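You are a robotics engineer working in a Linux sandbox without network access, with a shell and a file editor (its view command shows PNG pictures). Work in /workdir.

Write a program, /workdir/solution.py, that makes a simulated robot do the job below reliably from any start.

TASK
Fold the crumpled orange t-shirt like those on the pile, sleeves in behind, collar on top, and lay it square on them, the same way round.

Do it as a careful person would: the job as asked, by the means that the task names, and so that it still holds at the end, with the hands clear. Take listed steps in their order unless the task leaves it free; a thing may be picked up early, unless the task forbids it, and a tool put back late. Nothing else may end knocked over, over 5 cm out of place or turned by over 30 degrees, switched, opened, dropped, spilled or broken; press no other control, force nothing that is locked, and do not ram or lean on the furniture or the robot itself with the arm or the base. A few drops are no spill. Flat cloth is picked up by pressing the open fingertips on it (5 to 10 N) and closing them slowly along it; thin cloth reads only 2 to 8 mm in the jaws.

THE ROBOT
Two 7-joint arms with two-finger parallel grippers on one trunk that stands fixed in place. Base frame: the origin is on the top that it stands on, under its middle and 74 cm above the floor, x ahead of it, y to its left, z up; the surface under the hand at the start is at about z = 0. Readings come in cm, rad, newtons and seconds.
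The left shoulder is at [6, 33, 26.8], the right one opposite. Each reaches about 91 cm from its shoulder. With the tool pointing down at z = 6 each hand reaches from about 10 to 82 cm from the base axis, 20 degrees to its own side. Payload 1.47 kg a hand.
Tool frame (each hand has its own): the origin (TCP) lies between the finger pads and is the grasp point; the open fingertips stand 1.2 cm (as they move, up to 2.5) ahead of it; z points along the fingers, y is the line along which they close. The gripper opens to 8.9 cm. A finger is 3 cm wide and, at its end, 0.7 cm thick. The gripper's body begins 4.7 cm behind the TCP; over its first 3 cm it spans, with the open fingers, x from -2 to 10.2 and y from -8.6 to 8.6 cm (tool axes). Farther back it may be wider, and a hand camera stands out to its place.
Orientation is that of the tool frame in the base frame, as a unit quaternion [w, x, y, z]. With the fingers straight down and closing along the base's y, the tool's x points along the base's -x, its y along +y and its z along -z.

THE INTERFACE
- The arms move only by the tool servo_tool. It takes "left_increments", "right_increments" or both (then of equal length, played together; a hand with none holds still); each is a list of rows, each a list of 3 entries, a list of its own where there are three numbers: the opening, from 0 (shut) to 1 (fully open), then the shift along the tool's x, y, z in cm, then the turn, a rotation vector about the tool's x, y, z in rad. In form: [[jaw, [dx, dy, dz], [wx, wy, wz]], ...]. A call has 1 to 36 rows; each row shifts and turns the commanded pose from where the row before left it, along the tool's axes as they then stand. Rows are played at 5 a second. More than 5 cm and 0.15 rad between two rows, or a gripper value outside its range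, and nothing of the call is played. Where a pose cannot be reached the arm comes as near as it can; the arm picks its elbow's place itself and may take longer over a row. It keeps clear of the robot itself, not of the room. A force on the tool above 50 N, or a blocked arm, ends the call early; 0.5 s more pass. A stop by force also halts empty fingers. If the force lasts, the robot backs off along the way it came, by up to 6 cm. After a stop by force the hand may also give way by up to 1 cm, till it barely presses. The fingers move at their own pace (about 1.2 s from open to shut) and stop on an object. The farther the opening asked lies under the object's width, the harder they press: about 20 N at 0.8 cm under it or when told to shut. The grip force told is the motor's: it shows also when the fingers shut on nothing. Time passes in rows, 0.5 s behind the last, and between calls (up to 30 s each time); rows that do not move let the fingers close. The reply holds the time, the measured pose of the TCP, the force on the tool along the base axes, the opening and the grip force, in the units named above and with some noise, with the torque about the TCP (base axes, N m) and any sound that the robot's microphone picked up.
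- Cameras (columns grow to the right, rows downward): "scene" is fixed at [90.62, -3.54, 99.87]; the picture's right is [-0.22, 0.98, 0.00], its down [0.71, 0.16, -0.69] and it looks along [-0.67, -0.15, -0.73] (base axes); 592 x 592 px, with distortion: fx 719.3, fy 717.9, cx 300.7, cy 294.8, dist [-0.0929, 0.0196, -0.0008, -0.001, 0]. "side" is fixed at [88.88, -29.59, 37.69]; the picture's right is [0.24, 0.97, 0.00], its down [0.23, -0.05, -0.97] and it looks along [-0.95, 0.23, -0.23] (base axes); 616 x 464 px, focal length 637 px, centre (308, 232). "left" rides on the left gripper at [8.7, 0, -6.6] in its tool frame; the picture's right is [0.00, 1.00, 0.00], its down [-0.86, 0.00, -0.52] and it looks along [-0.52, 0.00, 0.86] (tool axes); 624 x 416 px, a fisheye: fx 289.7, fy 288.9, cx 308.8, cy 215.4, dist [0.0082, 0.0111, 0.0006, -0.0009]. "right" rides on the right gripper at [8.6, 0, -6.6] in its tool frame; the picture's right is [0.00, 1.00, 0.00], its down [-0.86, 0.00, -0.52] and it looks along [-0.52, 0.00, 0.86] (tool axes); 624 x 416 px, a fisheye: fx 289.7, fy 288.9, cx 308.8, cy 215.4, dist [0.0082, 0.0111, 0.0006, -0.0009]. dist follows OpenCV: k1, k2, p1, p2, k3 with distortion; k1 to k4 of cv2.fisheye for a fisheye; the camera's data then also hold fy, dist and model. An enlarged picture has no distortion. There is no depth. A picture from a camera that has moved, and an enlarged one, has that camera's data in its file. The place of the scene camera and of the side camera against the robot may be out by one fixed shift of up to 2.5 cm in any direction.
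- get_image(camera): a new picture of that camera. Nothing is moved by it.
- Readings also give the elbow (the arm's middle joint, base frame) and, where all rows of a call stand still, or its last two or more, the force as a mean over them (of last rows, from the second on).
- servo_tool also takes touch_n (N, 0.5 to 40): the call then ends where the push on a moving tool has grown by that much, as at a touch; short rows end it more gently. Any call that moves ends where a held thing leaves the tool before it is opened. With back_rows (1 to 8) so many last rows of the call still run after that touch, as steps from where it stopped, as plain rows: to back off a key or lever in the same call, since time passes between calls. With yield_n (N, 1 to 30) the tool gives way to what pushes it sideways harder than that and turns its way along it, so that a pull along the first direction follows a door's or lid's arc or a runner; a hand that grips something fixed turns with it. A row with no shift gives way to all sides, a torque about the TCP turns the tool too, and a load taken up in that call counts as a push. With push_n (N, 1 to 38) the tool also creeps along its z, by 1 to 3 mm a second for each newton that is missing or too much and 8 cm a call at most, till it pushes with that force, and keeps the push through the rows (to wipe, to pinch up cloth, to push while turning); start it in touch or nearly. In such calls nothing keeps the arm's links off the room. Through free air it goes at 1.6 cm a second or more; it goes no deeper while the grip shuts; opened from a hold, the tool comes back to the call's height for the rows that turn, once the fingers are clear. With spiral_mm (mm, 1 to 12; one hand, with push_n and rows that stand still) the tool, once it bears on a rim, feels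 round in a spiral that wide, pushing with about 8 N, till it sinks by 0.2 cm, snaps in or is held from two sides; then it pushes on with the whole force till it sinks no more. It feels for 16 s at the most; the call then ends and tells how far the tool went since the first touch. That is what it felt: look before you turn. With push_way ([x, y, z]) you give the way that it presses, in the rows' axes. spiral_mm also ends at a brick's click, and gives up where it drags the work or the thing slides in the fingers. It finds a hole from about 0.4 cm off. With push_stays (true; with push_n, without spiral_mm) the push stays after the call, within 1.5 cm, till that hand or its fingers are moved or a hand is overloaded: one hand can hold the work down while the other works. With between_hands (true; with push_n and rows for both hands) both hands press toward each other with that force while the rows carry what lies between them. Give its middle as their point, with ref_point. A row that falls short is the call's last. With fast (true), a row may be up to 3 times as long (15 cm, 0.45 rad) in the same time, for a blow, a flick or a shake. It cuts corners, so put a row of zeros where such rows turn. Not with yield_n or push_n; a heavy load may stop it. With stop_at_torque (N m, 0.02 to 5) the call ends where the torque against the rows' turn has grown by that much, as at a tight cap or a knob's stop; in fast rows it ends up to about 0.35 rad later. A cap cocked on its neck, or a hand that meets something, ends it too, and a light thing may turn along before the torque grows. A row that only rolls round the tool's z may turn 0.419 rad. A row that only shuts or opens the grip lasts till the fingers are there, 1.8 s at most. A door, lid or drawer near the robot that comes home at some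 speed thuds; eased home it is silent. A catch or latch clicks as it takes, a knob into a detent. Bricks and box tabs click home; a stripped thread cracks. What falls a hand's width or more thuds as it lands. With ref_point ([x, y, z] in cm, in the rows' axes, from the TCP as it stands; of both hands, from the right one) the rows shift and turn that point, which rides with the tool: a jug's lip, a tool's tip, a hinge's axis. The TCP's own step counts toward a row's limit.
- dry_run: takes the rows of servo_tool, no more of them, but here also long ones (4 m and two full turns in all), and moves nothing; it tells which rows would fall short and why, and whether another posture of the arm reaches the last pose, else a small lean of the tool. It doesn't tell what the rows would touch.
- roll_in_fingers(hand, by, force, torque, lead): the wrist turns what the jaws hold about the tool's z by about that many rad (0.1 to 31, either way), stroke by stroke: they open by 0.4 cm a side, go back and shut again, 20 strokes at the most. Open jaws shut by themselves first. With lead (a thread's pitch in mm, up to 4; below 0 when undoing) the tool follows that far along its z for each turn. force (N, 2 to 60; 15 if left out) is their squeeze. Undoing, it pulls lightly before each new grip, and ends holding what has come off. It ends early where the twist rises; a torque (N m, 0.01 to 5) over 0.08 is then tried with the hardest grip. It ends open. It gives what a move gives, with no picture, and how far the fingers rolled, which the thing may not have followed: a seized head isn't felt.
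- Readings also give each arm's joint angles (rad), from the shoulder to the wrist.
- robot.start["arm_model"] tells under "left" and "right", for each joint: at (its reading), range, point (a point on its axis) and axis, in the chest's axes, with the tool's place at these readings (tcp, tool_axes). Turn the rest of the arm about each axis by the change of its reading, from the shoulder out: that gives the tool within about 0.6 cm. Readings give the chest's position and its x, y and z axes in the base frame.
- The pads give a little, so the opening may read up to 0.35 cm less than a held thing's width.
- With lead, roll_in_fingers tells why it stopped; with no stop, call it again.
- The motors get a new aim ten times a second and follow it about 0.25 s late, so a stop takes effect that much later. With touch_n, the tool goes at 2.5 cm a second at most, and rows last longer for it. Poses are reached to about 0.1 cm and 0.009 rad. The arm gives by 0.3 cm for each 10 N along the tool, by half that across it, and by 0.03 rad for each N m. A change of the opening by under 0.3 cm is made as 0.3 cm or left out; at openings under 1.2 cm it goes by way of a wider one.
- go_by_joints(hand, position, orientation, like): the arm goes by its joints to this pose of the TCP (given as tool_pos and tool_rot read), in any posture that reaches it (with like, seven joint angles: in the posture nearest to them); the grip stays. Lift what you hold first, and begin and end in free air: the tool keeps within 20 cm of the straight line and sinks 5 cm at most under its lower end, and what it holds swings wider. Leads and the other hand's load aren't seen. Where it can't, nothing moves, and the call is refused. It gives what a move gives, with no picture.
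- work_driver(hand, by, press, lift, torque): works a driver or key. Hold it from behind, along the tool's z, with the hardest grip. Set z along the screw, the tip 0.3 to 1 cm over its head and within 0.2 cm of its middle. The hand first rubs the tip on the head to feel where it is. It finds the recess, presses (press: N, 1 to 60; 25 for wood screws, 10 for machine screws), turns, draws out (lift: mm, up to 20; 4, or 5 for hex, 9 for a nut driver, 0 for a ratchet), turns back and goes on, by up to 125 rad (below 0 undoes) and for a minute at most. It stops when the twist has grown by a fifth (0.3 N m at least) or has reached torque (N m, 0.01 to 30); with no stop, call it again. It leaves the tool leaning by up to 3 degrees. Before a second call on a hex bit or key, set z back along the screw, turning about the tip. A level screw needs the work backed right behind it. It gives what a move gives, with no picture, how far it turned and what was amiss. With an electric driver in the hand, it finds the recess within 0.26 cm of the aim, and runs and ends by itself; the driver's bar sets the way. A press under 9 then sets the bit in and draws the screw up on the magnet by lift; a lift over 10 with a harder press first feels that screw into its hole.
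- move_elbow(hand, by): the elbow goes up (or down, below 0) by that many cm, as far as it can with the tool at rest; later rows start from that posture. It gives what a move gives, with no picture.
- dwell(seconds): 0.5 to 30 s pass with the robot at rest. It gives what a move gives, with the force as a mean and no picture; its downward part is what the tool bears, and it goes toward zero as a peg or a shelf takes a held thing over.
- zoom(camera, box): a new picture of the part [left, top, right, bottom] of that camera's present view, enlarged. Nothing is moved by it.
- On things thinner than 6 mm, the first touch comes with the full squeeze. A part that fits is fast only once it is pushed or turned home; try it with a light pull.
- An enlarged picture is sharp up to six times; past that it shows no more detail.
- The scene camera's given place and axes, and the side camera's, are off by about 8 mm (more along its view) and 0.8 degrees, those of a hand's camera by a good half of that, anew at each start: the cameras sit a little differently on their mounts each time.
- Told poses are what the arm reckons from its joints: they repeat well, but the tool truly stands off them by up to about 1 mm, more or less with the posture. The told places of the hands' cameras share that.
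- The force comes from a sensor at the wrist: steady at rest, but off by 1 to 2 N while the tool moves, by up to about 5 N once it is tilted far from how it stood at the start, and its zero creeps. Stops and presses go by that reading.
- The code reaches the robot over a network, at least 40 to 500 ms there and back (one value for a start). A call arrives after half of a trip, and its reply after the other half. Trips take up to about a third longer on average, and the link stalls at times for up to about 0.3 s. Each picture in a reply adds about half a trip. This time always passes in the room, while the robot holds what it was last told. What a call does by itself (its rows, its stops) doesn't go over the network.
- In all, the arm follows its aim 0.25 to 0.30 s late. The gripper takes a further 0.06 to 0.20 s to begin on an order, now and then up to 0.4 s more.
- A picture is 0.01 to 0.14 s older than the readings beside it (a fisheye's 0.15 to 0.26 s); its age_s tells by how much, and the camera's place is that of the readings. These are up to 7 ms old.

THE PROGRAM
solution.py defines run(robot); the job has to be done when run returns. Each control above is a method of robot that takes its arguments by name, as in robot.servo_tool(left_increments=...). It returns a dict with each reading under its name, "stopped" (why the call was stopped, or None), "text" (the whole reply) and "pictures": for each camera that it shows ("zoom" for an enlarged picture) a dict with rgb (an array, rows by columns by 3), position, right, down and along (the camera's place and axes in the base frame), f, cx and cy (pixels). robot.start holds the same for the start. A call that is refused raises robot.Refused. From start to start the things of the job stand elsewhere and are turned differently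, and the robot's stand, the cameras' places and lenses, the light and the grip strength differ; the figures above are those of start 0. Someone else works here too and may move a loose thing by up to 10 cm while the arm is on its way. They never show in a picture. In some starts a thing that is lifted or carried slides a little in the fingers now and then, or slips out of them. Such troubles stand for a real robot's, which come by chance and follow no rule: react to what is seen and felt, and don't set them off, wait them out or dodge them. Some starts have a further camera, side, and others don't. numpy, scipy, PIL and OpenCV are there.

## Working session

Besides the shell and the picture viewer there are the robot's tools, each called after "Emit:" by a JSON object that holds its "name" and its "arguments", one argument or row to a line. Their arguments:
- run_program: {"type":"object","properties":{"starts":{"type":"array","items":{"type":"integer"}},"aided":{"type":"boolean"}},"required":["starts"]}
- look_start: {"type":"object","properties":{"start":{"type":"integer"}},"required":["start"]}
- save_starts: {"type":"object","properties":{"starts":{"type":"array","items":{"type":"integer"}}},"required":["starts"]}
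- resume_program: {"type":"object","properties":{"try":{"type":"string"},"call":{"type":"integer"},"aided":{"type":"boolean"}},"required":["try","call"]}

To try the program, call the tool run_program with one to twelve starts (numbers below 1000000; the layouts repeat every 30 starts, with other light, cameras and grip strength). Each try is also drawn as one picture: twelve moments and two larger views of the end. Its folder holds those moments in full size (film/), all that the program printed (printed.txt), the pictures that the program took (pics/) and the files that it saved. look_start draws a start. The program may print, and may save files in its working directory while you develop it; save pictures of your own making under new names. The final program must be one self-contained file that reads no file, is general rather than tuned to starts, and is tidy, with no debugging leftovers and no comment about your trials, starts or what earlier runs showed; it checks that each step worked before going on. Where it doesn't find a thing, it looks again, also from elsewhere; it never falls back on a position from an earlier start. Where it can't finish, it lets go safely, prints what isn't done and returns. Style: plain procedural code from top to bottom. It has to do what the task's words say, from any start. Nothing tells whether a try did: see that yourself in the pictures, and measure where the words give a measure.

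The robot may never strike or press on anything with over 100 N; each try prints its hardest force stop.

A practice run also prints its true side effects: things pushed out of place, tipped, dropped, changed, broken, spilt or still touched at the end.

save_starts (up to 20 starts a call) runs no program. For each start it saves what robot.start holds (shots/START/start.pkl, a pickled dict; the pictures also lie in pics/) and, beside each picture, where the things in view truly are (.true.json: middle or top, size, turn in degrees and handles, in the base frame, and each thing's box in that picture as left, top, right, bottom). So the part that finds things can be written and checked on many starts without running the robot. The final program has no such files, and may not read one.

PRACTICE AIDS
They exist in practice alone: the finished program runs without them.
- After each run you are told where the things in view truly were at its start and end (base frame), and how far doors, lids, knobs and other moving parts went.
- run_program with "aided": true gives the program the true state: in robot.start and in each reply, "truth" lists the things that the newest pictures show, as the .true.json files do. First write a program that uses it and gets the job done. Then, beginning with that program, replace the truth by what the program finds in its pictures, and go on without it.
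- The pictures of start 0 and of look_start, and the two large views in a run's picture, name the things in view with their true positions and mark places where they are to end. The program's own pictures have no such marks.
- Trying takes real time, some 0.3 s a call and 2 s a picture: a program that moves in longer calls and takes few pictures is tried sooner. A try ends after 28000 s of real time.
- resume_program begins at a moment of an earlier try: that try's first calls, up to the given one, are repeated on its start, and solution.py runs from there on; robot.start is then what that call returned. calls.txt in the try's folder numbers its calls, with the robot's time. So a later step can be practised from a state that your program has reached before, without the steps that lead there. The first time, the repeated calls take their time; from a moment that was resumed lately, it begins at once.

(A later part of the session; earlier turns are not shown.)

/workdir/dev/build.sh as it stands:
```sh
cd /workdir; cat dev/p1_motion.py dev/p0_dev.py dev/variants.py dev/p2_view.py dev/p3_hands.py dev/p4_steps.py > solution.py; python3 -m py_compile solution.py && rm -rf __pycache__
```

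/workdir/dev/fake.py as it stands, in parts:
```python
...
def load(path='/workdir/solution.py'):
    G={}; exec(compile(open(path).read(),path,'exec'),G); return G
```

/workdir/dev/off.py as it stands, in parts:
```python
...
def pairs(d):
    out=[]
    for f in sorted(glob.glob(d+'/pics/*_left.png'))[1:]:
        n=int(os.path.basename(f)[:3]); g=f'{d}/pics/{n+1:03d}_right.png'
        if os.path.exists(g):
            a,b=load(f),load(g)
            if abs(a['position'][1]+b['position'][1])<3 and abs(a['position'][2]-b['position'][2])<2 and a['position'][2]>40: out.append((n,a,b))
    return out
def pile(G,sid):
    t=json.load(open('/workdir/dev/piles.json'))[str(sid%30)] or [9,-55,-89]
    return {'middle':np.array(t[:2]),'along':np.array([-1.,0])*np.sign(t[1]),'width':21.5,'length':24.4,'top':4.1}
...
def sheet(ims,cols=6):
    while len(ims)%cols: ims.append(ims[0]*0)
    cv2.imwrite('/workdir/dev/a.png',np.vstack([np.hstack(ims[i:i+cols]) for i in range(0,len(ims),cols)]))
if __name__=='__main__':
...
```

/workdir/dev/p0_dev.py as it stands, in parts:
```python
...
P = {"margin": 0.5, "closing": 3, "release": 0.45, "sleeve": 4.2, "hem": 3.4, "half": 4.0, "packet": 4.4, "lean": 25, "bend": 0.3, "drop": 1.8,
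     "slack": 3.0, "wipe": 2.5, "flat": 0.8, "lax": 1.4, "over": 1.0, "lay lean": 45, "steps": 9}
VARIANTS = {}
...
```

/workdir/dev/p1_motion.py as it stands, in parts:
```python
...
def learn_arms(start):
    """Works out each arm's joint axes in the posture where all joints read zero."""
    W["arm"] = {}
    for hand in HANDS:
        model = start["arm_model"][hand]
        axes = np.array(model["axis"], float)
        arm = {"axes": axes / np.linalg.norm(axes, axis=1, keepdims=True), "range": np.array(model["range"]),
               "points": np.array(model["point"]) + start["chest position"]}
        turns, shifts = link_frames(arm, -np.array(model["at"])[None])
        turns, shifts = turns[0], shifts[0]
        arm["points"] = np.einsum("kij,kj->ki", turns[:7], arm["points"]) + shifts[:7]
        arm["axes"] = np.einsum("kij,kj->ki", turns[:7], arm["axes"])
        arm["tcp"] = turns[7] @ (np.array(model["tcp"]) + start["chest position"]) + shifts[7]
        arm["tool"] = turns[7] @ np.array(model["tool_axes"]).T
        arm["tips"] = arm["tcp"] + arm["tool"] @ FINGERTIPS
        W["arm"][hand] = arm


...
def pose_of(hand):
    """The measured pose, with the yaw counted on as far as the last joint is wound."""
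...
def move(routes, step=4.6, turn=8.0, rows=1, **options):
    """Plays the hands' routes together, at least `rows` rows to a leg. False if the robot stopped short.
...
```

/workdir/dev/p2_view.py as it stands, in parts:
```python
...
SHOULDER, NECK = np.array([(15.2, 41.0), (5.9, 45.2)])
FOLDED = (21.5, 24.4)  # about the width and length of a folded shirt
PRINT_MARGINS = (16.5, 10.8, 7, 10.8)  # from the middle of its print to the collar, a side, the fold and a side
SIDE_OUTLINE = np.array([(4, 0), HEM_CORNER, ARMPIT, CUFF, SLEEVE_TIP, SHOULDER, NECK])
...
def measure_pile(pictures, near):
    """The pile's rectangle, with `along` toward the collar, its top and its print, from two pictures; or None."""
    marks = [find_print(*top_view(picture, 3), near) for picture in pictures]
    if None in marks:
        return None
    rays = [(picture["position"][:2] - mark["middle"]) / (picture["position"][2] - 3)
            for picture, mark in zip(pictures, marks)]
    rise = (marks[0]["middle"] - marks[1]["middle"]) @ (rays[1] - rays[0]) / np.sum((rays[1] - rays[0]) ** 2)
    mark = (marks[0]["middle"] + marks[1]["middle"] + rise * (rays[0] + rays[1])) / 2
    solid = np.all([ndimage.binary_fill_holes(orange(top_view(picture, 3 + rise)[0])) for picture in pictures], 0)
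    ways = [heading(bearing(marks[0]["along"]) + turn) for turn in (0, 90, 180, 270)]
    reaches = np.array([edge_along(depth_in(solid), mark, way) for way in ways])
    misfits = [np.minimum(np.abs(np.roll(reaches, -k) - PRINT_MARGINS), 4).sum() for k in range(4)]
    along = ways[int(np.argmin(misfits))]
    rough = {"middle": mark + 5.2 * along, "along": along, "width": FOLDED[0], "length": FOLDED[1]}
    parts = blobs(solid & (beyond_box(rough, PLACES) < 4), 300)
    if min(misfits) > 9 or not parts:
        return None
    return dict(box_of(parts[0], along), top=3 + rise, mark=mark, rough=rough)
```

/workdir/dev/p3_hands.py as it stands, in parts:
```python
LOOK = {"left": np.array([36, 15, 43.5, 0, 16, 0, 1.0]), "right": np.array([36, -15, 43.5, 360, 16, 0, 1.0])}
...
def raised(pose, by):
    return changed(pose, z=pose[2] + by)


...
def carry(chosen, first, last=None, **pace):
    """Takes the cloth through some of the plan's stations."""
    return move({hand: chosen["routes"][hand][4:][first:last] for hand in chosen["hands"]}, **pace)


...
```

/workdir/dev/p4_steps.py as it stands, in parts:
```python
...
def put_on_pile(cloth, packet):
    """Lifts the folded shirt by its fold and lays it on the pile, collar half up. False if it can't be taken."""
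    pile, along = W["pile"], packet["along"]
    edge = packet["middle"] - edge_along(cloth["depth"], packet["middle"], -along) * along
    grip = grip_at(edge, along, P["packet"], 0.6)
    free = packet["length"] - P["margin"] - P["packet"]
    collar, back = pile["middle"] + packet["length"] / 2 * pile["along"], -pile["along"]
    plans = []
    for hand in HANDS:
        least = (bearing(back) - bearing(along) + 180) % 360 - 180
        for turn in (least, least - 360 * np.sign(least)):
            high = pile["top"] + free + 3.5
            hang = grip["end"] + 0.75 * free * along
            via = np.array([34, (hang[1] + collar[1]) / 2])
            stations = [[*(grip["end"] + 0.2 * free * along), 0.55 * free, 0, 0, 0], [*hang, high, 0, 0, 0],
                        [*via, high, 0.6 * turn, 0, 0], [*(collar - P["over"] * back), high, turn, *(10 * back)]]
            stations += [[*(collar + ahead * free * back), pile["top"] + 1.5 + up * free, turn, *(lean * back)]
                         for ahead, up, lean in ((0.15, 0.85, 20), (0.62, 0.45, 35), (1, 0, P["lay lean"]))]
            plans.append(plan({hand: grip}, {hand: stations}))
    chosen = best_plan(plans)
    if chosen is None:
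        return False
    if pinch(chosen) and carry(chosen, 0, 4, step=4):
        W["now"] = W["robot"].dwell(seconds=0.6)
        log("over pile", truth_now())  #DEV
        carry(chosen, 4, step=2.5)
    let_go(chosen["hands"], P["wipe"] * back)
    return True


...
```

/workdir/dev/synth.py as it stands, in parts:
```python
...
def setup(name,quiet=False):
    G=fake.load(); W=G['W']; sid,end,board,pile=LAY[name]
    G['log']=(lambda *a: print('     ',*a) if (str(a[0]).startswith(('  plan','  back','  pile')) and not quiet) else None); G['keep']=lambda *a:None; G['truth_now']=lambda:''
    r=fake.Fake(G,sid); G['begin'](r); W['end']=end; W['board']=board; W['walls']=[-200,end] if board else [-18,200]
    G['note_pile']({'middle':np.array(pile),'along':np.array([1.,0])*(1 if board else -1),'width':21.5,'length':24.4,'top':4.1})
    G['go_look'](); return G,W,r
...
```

```bash
cd /workdir; cat > dev/replay.py <<'E'
"""Runs the choice of step on LOOK pictures of earlier tries, with the stand-in robot."""
import sys,glob,numpy as np,time
sys.path.insert(0,'/workdir/dev'); import off,synth
for d in sorted(glob.glob(f'/workdir/runs/{sys.argv[1]}*')):
    sid=int(d.split('start')[-1].split('_')[0]); name='B53' if sid%30 in(5,12) else 'B58' if sid%30 in (4,11,17,22) else 'B63' if sid%30 in (6,9,18,19,20,25) else 'A42' if sid%30 in (13,14,15,16,24,26,29) else 'A32'
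    for n,a,b in off.pairs(d):
        G,W,r=synth.setup(name,quiet=len(sys.argv)<3); G['P']['steps']=1
        if n<9 and name[0]=='A':
            p=G['measure_pile']([a,b],np.array([30,32])); print('pile',p and {k:np.round(v,2).tolist() for k,v in p.items() if k!='rough'})
        G['take_picture']=lambda h:{'left':a,'right':b}[h]; G['begin']=lambda r:None; G['survey']=lambda:True
        used=[]
        for f in ('draw_out','hang_by_corners','hang_by_side','fold_second_side'):
            def wrap(f,g):
                def w(*x):
                    t=time.time(); o=g(*x); used.append('%s:%s %.1fs'%(f,o,time.time()-t)); return o
                return w
            G[f]=wrap(f,G[f])
        G['run'](r); print(sid,n,used)
E
python3 dev/replay.py 006
```

```text
pile {'middle': [31.07, 31.15], 'along': [-1.0, -0.02], 'width': 20.77, 'length': 22.73, 'fill': 0.92, 'top': 2.53, 'mark': [34.92, 31.16]}Traceback (most recent call last):
  File "/workdir/dev/replay.py", line 18, in <module>
    G['run'](r); print(sid,n,used)
    ~~~~~~~~^^^
  File "/workdir/solution.py", line 1073, in run
    dev_look(views, cloth, side, box, stage)  #DEV
    ~~~~~~~~^^^^^^^^^^^^^^^^^^^^^^^^^^^^^^^^
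  File "/workdir/solution.py", line 328, in dev_look
    log("LOOK", W["kept"], stage, "area %d print %d cost %.2f" % (cloth["area"], cloth["print"], side["cost"]), side["misses"].round(1), {k: np.round(v, 2).tolist() for k, v in box.items()}, truth())
                ~^^^^^^^^
KeyError: 'kept'
```

```bash
cd /workdir; wc -l solution.py dev/p*.py; grep -n "^def " solution.py | awk -F'[ (]' '{print $2}' | sort | uniq -d; sed -i 's/G\[.keep.\]=lambda \*a:None;/G["keep"]=lambda *a:None; W["kept"]=0;/' dev/synth.py; python3 dev/replay.py 006
```

```text
  1098 solution.py
    45 dev/p0_dev.py
   288 dev/p1_motion.py
    47 dev/p2_old.py
   217 dev/p2_view.py
   185 dev/p3_hands.py
   362 dev/p4_steps.py
  2242 total
pile {'middle': [31.07, 31.15], 'along': [-1.0, -0.02], 'width': 20.77, 'length': 22.73, 'fill': 0.92, 'top': 2.53, 'mark': [34.92, 31.16]}
0 7 ['draw_out:True 0.3s']
0 21 ['hang_by_corners:True 0.2s']
pile {'middle': [30.62, 31.75], 'along': [-1.0, -0.0], 'width': 21.25, 'length': 23.0, 'fill': 0.93, 'top': 2.79, 'mark': [34.66, 31.9]}
10 6 ['draw_out:True 0.2s']
10 20 ['hang_by_corners:True 0.2s']
10 35 ['hang_by_side:True 0.4s']
19 6 ['draw_out:True 0.2s']
19 20 ['draw_out:True 0.2s']
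19 34 ['hang_by_corners:True 0.3s']
19 51 ['hang_by_corners:True 0.6s']
pile {'middle': [30.84, 32.34], 'along': [-1.0, -0.02], 'width': 21.15, 'length': 22.73, 'fill': 0.93, 'top': 2.46, 'mark': [34.85, 32.45]}
2 7 ['draw_out:True 0.2s']
2 21 ['hang_by_corners:True 0.2s']
20 7 ['draw_out:True 0.2s']
20 19 ['hang_by_corners:True 0.3s']
20 34 ['hang_by_corners:True 0.3s']
pile {'middle': [30.62, 31.75], 'along': [-1.0, 0.0], 'width': 21.25, 'length': 22.5, 'fill': 0.92, 'top': 2.99, 'mark': [34.73, 31.99]}
21 7 ['draw_out:True 0.2s']
21 21 ['hang_by_corners:True 0.2s']
21 36 ['hang_by_side:True 0.4s']
pile {'middle': [31.12, 31.12], 'along': [-1.0, 0.0], 'width': 21.0, 'length': 22.5, 'fill': 0.93, 'top': 2.18, 'mark': [34.9, 31.46]}
23 7 ['draw_out:True 0.2s']
23 21 ['hang_by_corners:True 0.3s']
23 34 ['hang_by_corners:True 0.3s']
23 50 ['draw_out:True 0.2s']
pile {'middle': [31.07, 32.29], 'along': [-1.0, -0.02], 'width': 21.13, 'length': 23.18, 'fill': 0.92, 'top': 2.41, 'mark': [34.95, 32.25]}
27 7 ['draw_out:True 0.2s']
27 21 ['hang_by_corners:True 0.3s']
pile {'middle': [31.12, 31.75], 'along': [-1.0, 0.0], 'width': 21.25, 'length': 23.0, 'fill': 0.93, 'top': 2.03, 'mark': [35.18, 32.06]}
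3 7 ['draw_out:True 0.2s']
3 21 ['hang_by_corners:True 0.3s']
3 36 ['hang_by_side:False 0.0s', 'hang_by_corners:True 0.6s']
6 7 ['draw_out:True 0.2s']
6 20 ['draw_out:True 0.2s']
6 34 ['hang_by_corners:True 0.3s']
6 52 ['hang_by_corners:True 0.9s']
pile {'middle': [30.75, 32.62], 'along': [-1.0, 0.0], 'width': 22.0, 'length': 23.75, 'fill': 0.91, 'top': 1.16, 'mark': [34.76, 32.86]}
7 7 ['draw_out:True 0.3s']
7 19 ['draw_out:True 0.2s']
7 35 ['hang_by_corners:True 0.4s']
pile {'middle': [29.88, 32.62], 'along': [-1.0, 0.0], 'width': 22.0, 'length': 24.0, 'fill': 0.93, 'top': 2.09, 'mark': [34.16, 32.81]}
8 7 ['draw_out:True 0.2s']
8 19 ['draw_out:True 0.2s']
8 35 ['hang_by_side:True 0.4s']
```

```bash
cd /workdir; python3 - <<'E'
import sys,json,glob,cv2,numpy as np
sys.path.insert(0,'dev'); from cam import *
ims=[]
for s in range(30):
    for cam in ('side','scene','left','right'):
        ts=[t for t in json.load(open(f'shots/{s}/pics/000_{cam}.true.json'))['things'] if t['name'].startswith('folded') and t['centre'][2]>2]
        if not ts: continue
        p=load(f'shots/{s}/pics/000_{cam}.png'); t=ts[0]; b=t['box']; H,Wd=p['rgb'].shape[:2]
        if b[0]<5 or b[1]<5 or b[2]>Wd-5 or b[3]>H-15 or cam in('left','right'): continue
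        el=np.degrees(np.arctan2(p['position'][2]-3,np.linalg.norm(p['position'][:2]-t['centre'][:2])))
        ims.append((el,s,cam,p,t))
ims.sort(key=lambda a:a[0]); out=[]
for el,s,cam,p,t in ims[:4]:
    b=t['box']; x0,y0=max(b[0]-15,0),max(b[1]-15,0); c=p['rgb'][y0:b[3]+30,x0:b[2]+15,::-1]; k=800/c.shape[1]
    c=cv2.resize(c,None,fx=k,fy=k,interpolation=cv2.INTER_CUBIC); c=cv2.copyMakeBorder(c[:420],0,max(0,420-c.shape[0]),0,800-c.shape[1],0)
    cv2.putText(c,'%d %s el %.0f'%(s,cam,el),(5,20),0,.7,(255,0,0),2); out.append(c)
cv2.imwrite('dev/a.png',np.vstack([np.hstack(out[:2]),np.hstack(out[2:])]))
E
```

```text
Traceback (most recent call last):
  File "<stdin>", line 8, in <module>
KeyError: 'box'
```

View /workdir/dev/a.png

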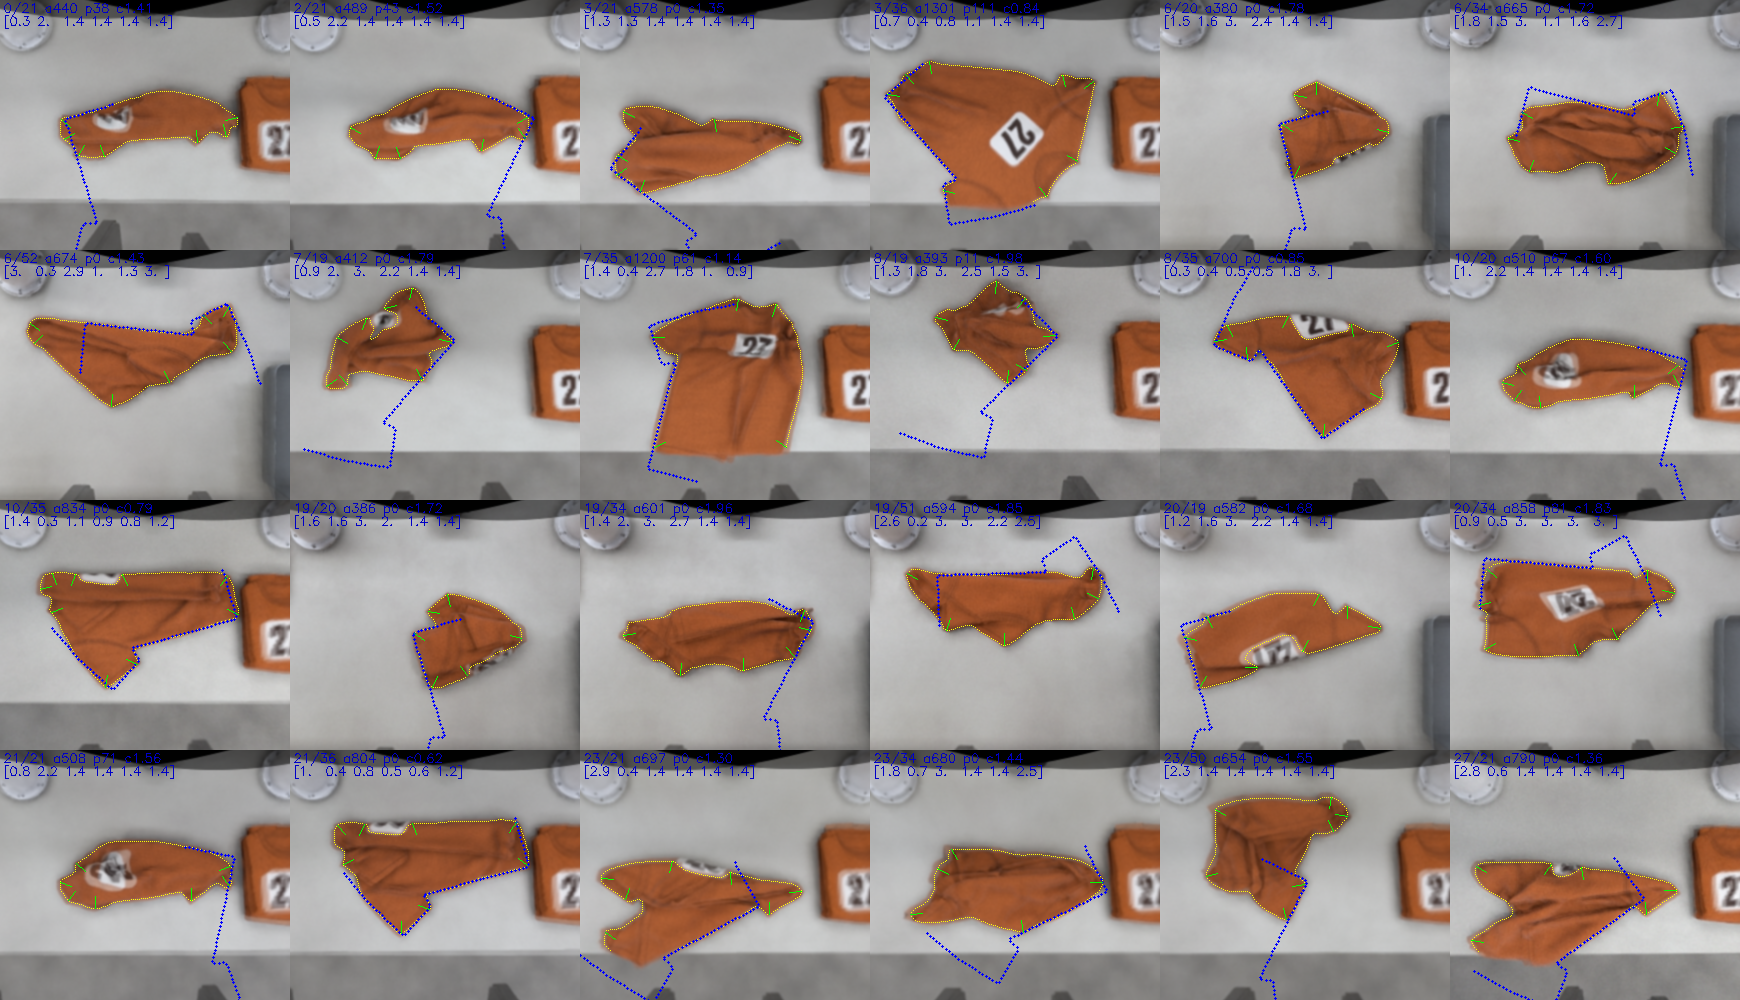

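```bash
cd /workdir; python3 - <<'E'
s=open('dev/p2_view.py').read()
s=s.replace("FOLDED = (21.5, 24.4)","FOLDED = (21.3, 23.6)").replace("(16.5, 10.8, 7, 10.8)","(14.5, 10.6, 7.4, 10.6)").replace("mark + 5.2 * along","mark + 4.1 * along")
open('dev/p2_view.py','w').write(s)
s=open('dev/p4_steps.py').read()
s=s.replace('high = pile["top"] + free + 3.5','high = pile["top"] + free + 5')
s=s.replace('pile["top"] + 1.5 + up * free, turn','pile["top"] + 3.5 + up * free, turn').replace('((0.15, 0.85, 20), (0.62, 0.45, 35), (1, 0, P["lay lean"]))','((0.15, 0.8, 20), (0.6, 0.4, 35), (0.99, 0, P["lay lean"]))')
s=s.replace('''        carry(chosen, 4, step=2.5)
''','''        if carry(chosen, 4, step=2.5):
            move({hand: raised(pose_of(hand), -3) for hand in chosen["hands"]}, step=0.4, touch_n=2)
''')
open('dev/p4_steps.py','w').write(s)
E
cat > dev/variants.py <<'E'
P["steps"] = 8
for _s in (3, 4, 14): VARIANTS[_s] = {"hem": 4.4, "lean": 45}
for _s in (7, 6, 12): VARIANTS[_s] = {"hem": 3.0, "sleeve": 3.4, "lean": 10, "wipe": 3.5, "half": 3.4, "packet": 3.6}
for _s in (23, 27, 20): VARIANTS[_s] = {"margin": -0.5, "hem": 4.0, "sleeve": 4.4, "lean": 35, "wipe": 0.0}
E
sh dev/build.sh; python3 dev/synth.py sfhp A42 B63 2>&1 | grep -v '^      '
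```

```text
A42 sign 1
   side True cpu 0.4 sim 19.9 miss 0.0
   far True cpu 1.1 sim 13.5 miss 0.0
   half True cpu 1.3 sim 17.9 miss 3.1
   pile False cpu 1.9 sim 1.3 miss 0.0
A42 sign -1
   side True cpu 0.4 sim 19.9 miss 0.0
   far True cpu 0.9 sim 13.5 miss 0.1
   half True cpu 1.5 sim 17.7 miss 0.2
   pile True cpu 2.6 sim 25.3 miss 0.1
B63 sign 1
   side True cpu 0.4 sim 23.9 miss 0.0
   far True cpu 0.9 sim 13.5 miss 0.1
   half True cpu 1.3 sim 18.7 miss 1.2
   pile True cpu 0.9 sim 23.9 miss 0.2
B63 sign -1
   side True cpu 0.4 sim 23.9 miss 0.0
   far True cpu 0.9 sim 13.5 miss 0.1
   half True cpu 0.8 sim 18.3 miss 0.2
   pile True cpu 1.5 sim 23.7 miss 0.2
```

Emit:
{"name": "run_program", "arguments": {
  "starts": [0,3,4,5,6,7,12,13,14,20,23,27],
  "aided": true
}}

```text
start 0: the program ran to its end; ended at 195 s after 83 calls; force stops 0; side effects: rs shirt is still touched; picture: runs/007_start0/film.png
truly, at the start (base frame, cm): orange t-shirt middle [22.5, -9.4, 2.6], its own corners (two of the hem, then the upper outer ends) [[28.0, -7.0, 0.6], [25.4, -11.7, 0.2], [21.5, -6.1, 0.1], [22.9, -24.0, 0.7]], the middle of its top edge [18.6, -13.3, 0.2], 21% lying open; folded orange t-shirt middle [30.7, 32.1, 3.1], turned 91.0 degrees; folded orange t-shirt middle [31.0, 31.7, 1.0], turned 89.0 degrees
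truly, at the end (base frame, cm): orange t-shirt middle [19.1, -5.3, 1.4], its own corners (two of the hem, then the upper outer ends) [[33.3, -4.1, 0.2], [17.5, 19.2, 0.3], [17.4, 15.3, 2.6], [15.1, -33.0, 0.6]], the middle of its top edge [23.6, -11.0, 0.1], 34% lying open

start 3: the program ran to its end; ended at 165 s after 81 calls; force stops 0; side effects: none; picture: runs/007_start3/film.png
truly, at the start (base frame, cm): orange t-shirt middle [26.0, -6.7, 2.6], its own corners (two of the hem, then the upper outer ends) [[31.2, -3.6, 0.6], [29.2, -8.6, 0.2], [24.6, -3.5, 0.1], [28.2, -21.1, 0.7]], the middle of its top edge [22.6, -11.0, 0.2], 20% lying open
truly, at the end (base frame, cm): orange t-shirt middle [18.8, -6.3, 1.5], its own corners (two of the hem, then the upper outer ends) [[23.3, -17.6, 1.9], [16.2, 1.9, 1.4], [16.6, 18.0, 0.8], [16.4, -32.4, 0.6]], the middle of its top edge [23.7, -7.3, 1.1], 30% lying open

start 4: the program ran to its end; ended at 282 s after 118 calls; force stops 0; side effects: none; picture: runs/007_start4/film.png
truly, at the start (base frame, cm): orange t-shirt middle [13.3, -12.3, 2.6], its own corners (two of the hem, then the upper outer ends) [[7.3, -12.1, 0.6], [11.7, -9.0, 0.2], [12.8, -15.8, 0.1], [19.2, 1.0, 0.7]], the middle of its top edge [18.5, -10.5, 0.2], 20% lying open; folded orange t-shirt middle [9.3, -52.1, 3.1], turned -89.0 degrees
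truly, at the end (base frame, cm): orange t-shirt middle [21.0, -6.8, 1.3], its own corners (two of the hem, then the upper outer ends) [[17.2, 21.9, 0.8], [29.9, 12.2, 0.2], [28.9, -20.4, 0.1], [27.1, -13.3, 2.7]], the middle of its top edge [19.9, -26.0, 0.3], 43% lying open

start 5: the program ran to its end; ended at 258 s after 114 calls; force stops 0; side effects: none; picture: runs/007_start5/film.png
truly, at the start (base frame, cm): orange t-shirt middle [15.2, -11.1, 2.6], its own corners (two of the hem, then the upper outer ends) [[9.2, -11.9, 0.6], [13.0, -8.1, 0.2], [15.3, -14.6, 0.1], [18.7, 3.1, 0.7]], the middle of its top edge [20.0, -8.4, 0.2], 21% lying open
truly, at the end (base frame, cm): orange t-shirt middle [18.6, -3.2, 1.7], its own corners (two of the hem, then the upper outer ends) [[20.8, 24.3, 0.8], [23.3, 9.8, 0.9], [20.1, -20.7, 3.4], [31.6, -6.2, 0.2]], the middle of its top edge [16.7, -16.3, 4.7], 31% lying open

start 6: the program ran to its end; ended at 246 s after 95 calls; force stops 4, the hardest at 50 N; side effects: none; picture: runs/007_start6/film.png
truly, at the start (base frame, cm): orange t-shirt middle [23.0, -13.0, 2.6], its own corners (two of the hem, then the upper outer ends) [[17.8, -15.9, 0.6], [19.9, -11.0, 0.2], [24.3, -16.3, 0.1], [21.5, 1.5, 0.7]], the middle of its top edge [26.7, -8.8, 0.2], 20% lying open; folded orange t-shirt middle [14.3, -57.1, 3.1], turned -89.0 degrees; folded orange t-shirt middle [14.0, -56.7, 1.0], turned -91.0 degrees
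truly, at the end (base frame, cm): orange t-shirt middle [20.2, 9.4, 1.2], its own corners (two of the hem, then the upper outer ends) [[16.8, -22.0, 0.6], [31.2, 5.8, 1.1], [26.0, 31.7, 0.1], [31.2, 8.1, 0.2]], the middle of its top edge [22.4, 22.5, 2.3], 33% lying open

start 7: the program ran to its end; ended at 248 s after 113 calls; force stops 0; side effects: none; picture: runs/007_start7/film.png
truly, at the start (base frame, cm): orange t-shirt middle [19.5, -8.8, 2.6], its own corners (two of the hem, then the upper outer ends) [[25.3, -7.3, 0.6], [22.1, -11.6, 0.2], [19.0, -5.4, 0.1], [17.7, -23.3, 0.7]], the middle of its top edge [15.1, -12.1, 0.2], 20% lying open
truly, at the end (base frame, cm): orange t-shirt middle [21.9, -4.9, 1.1], its own corners (two of the hem, then the upper outer ends) [[38.9, 12.2, 1.2], [40.0, -21.2, 0.9], [16.1, -29.1, 0.3], [19.6, 18.2, 1.5]], the middle of its top edge [20.5, -3.1, 0.6], 53% lying open

start 12: the program ran to its end; ended at 274 s after 112 calls; force stops 0; side effects: none; picture: runs/007_start12/film.png
truly, at the start (base frame, cm): orange t-shirt middle [16.4, -13.2, 2.6], its own corners (two of the hem, then the upper outer ends) [[11.2, -16.2, 0.6], [13.2, -11.3, 0.2], [17.8, -16.4, 0.1], [14.3, 1.2, 0.7]], the middle of its top edge [19.8, -8.9, 0.2], 20% lying open
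truly, at the end (base frame, cm): orange t-shirt middle [18.7, 3.0, 1.4], its own corners (two of the hem, then the upper outer ends) [[15.9, -26.8, 0.2], [31.6, -12.9, 0.3], [23.1, 23.3, 0.9], [24.1, 9.1, 1.2]], the middle of its top edge [19.0, 20.3, 0.2], 36% lying open

start 13: the program ran to its end; ended at 246 s after 114 calls; force stops 0; side effects: none; picture: runs/007_start13/film.png
truly, at the start (base frame, cm): orange t-shirt middle [19.2, -3.0, 2.6], its own corners (two of the hem, then the upper outer ends) [[24.8, -0.9, 0.6], [21.9, -5.5, 0.2], [18.3, 0.4, 0.1], [18.6, -17.6, 0.7]], the middle of its top edge [15.0, -6.6, 0.2], 20% lying open; folded orange t-shirt middle [30.7, 42.1, 3.1], turned 91.0 degrees; folded orange t-shirt middle [31.0, 41.7, 1.0], turned 89.0 degrees
truly, at the end (base frame, cm): orange t-shirt middle [18.1, -3.0, 1.3], its own corners (two of the hem, then the upper outer ends) [[28.2, 10.5, 0.2], [14.0, 26.0, 0.2], [28.9, -7.5, 0.8], [16.6, -25.4, 1.0]], the middle of its top edge [17.0, -21.1, 0.1], 38% lying open

start 14: the program ran to its end; ended at 240 s after 112 calls; force stops 0; side effects: none; picture: runs/007_start14/film.png
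truly, at the start (base frame, cm): orange t-shirt middle [20.5, 0.4, 2.6], its own corners (two of the hem, then the upper outer ends) [[26.4, 1.4, 0.6], [22.8, -2.6, 0.2], [20.3, 3.9, 0.1], [17.5, -13.9, 0.7]], the middle of its top edge [15.8, -2.5, 0.2], 20% lying open; folded orange t-shirt middle [30.7, 42.1, 3.1], turned 91.0 degrees; folded orange t-shirt middle [31.0, 41.7, 1.0], turned 89.0 degrees
truly, at the end (base frame, cm): orange t-shirt middle [21.9, -5.5, 1.1], its own corners (two of the hem, then the upper outer ends) [[18.9, 24.4, 0.8], [21.0, -5.5, 2.9], [37.2, -17.7, 0.4], [30.7, -7.8, 1.4]], the middle of its top edge [18.3, -24.7, 0.2], 37% lying open

start 20: the program ran to its end; ended at 249 s after 114 calls; force stops 0; side effects: none; picture: runs/007_start20/film.png
truly, at the start (base frame, cm): orange t-shirt middle [24.1, -18.0, 2.6], its own corners (two of the hem, then the upper outer ends) [[18.5, -20.1, 0.6], [21.4, -15.5, 0.2], [24.9, -21.4, 0.1], [24.7, -3.4, 0.7]], the middle of its top edge [28.3, -14.4, 0.2], 20% lying open; folded orange t-shirt middle [14.2, -57.1, 3.1], turned -89.0 degrees; folded orange t-shirt middle [13.9, -56.7, 1.0], turned -91.0 degrees
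truly, at the end (base frame, cm): orange t-shirt middle [23.3, -1.6, 1.2], its own corners (two of the hem, then the upper outer ends) [[32.1, 16.1, 0.2], [18.5, 23.9, 0.2], [38.3, -4.4, 1.1], [21.5, -17.5, 0.2]], the middle of its top edge [20.3, -21.7, 1.5], 49% lying open

start 23: the program ran to its end; ended at 219 s after 102 calls; force stops 0; side effects: none; picture: runs/007_start23/film.png
truly, at the start (base frame, cm): orange t-shirt middle [22.4, -3.4, 2.6], its own corners (two of the hem, then the upper outer ends) [[27.9, -1.0, 0.6], [25.4, -5.7, 0.2], [21.4, -0.1, 0.1], [22.9, -18.0, 0.7]], the middle of its top edge [18.5, -7.4, 0.2], 20% lying open; folded orange t-shirt middle [30.7, 32.1, 3.1], turned 91.0 degrees; folded orange t-shirt middle [31.0, 31.7, 1.0], turned 89.0 degrees
truly, at the end (base frame, cm): orange t-shirt middle [24.4, -3.3, 0.7], its own corners (two of the hem, then the upper outer ends) [[16.8, 18.9, 0.5], [28.6, 20.8, 0.2], [50.7, -10.8, 0.4], [24.7, -16.1, 0.5]], the middle of its top edge [25.4, -23.4, 0.2], 66% lying open

start 27: the program ran to its end; ended at 287 s after 111 calls; force stops 0; side effects: rs shirt is still touched; picture: runs/007_start27/film.png
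truly, at the start (base frame, cm): orange t-shirt middle [30.7, -9.5, 2.6], its own corners (two of the hem, then the upper outer ends) [[35.8, -6.4, 0.6], [33.9, -11.4, 0.2], [29.3, -6.3, 0.1], [33.0, -23.9, 0.7]], the middle of its top edge [27.3, -13.9, 0.2], 20% lying open
truly, at the end (base frame, cm): orange t-shirt middle [21.9, -10.5, 1.0], its own corners (two of the hem, then the upper outer ends) [[16.2, 19.7, 1.4], [32.8, -6.9, 0.9], [18.1, -35.8, 1.1], [40.6, -0.1, 0.1]], the middle of its top edge [27.8, -24.8, 0.2], 46% lying open
```

```bash
cd /workdir; cat > dev/rows.py <<'E'
"""One row of kept pictures per try: rows.py RUN scale [starts...]"""
import sys,glob,cv2,numpy as np
run=sys.argv[1]; sc=float(sys.argv[2]); only=[int(a) for a in sys.argv[3:]]; rows=[]
num=lambda d:int(d.split('start')[-1].split('_')[0])
for d in sorted(glob.glob(f'/workdir/runs/{run}_*'),key=num):
    if only and num(d) not in only: continue
    fs=sorted(glob.glob(d+'/v*.png')); fs=[f for i,f in enumerate(fs) if not(i==0 and 'pile' in f)]
    ims=[]
    for f in fs:
        im=cv2.imread(f); im=cv2.copyMakeBorder(im,0,250-im.shape[0],0,290-im.shape[1],0)
        im=cv2.resize(im,None,fx=sc,fy=sc,interpolation=cv2.INTER_AREA); cv2.putText(im,'%d %s'%(num(d),f.split('/')[-1][1:-4]),(2,11),0,0.42,(255,0,0),1); ims.append(im)
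    n=int(2000/(290*sc))
    rows+=[np.hstack(ims[i:i+n]) for i in range(0,len(ims),n)]
w=max(r.shape[1] for r in rows)
cv2.imwrite('/workdir/dev/a.png',np.vstack([cv2.copyMakeBorder(r,0,0,0,w-r.shape[1],0) for r in rows]))
E
python3 dev/rows.py 007 0.85 0 3 4 5 6 7 && cp dev/a.png dev/b.png && python3 dev/rows.py 007 0.85 12 13 14 20 23 27
```

```text
(no output)
```

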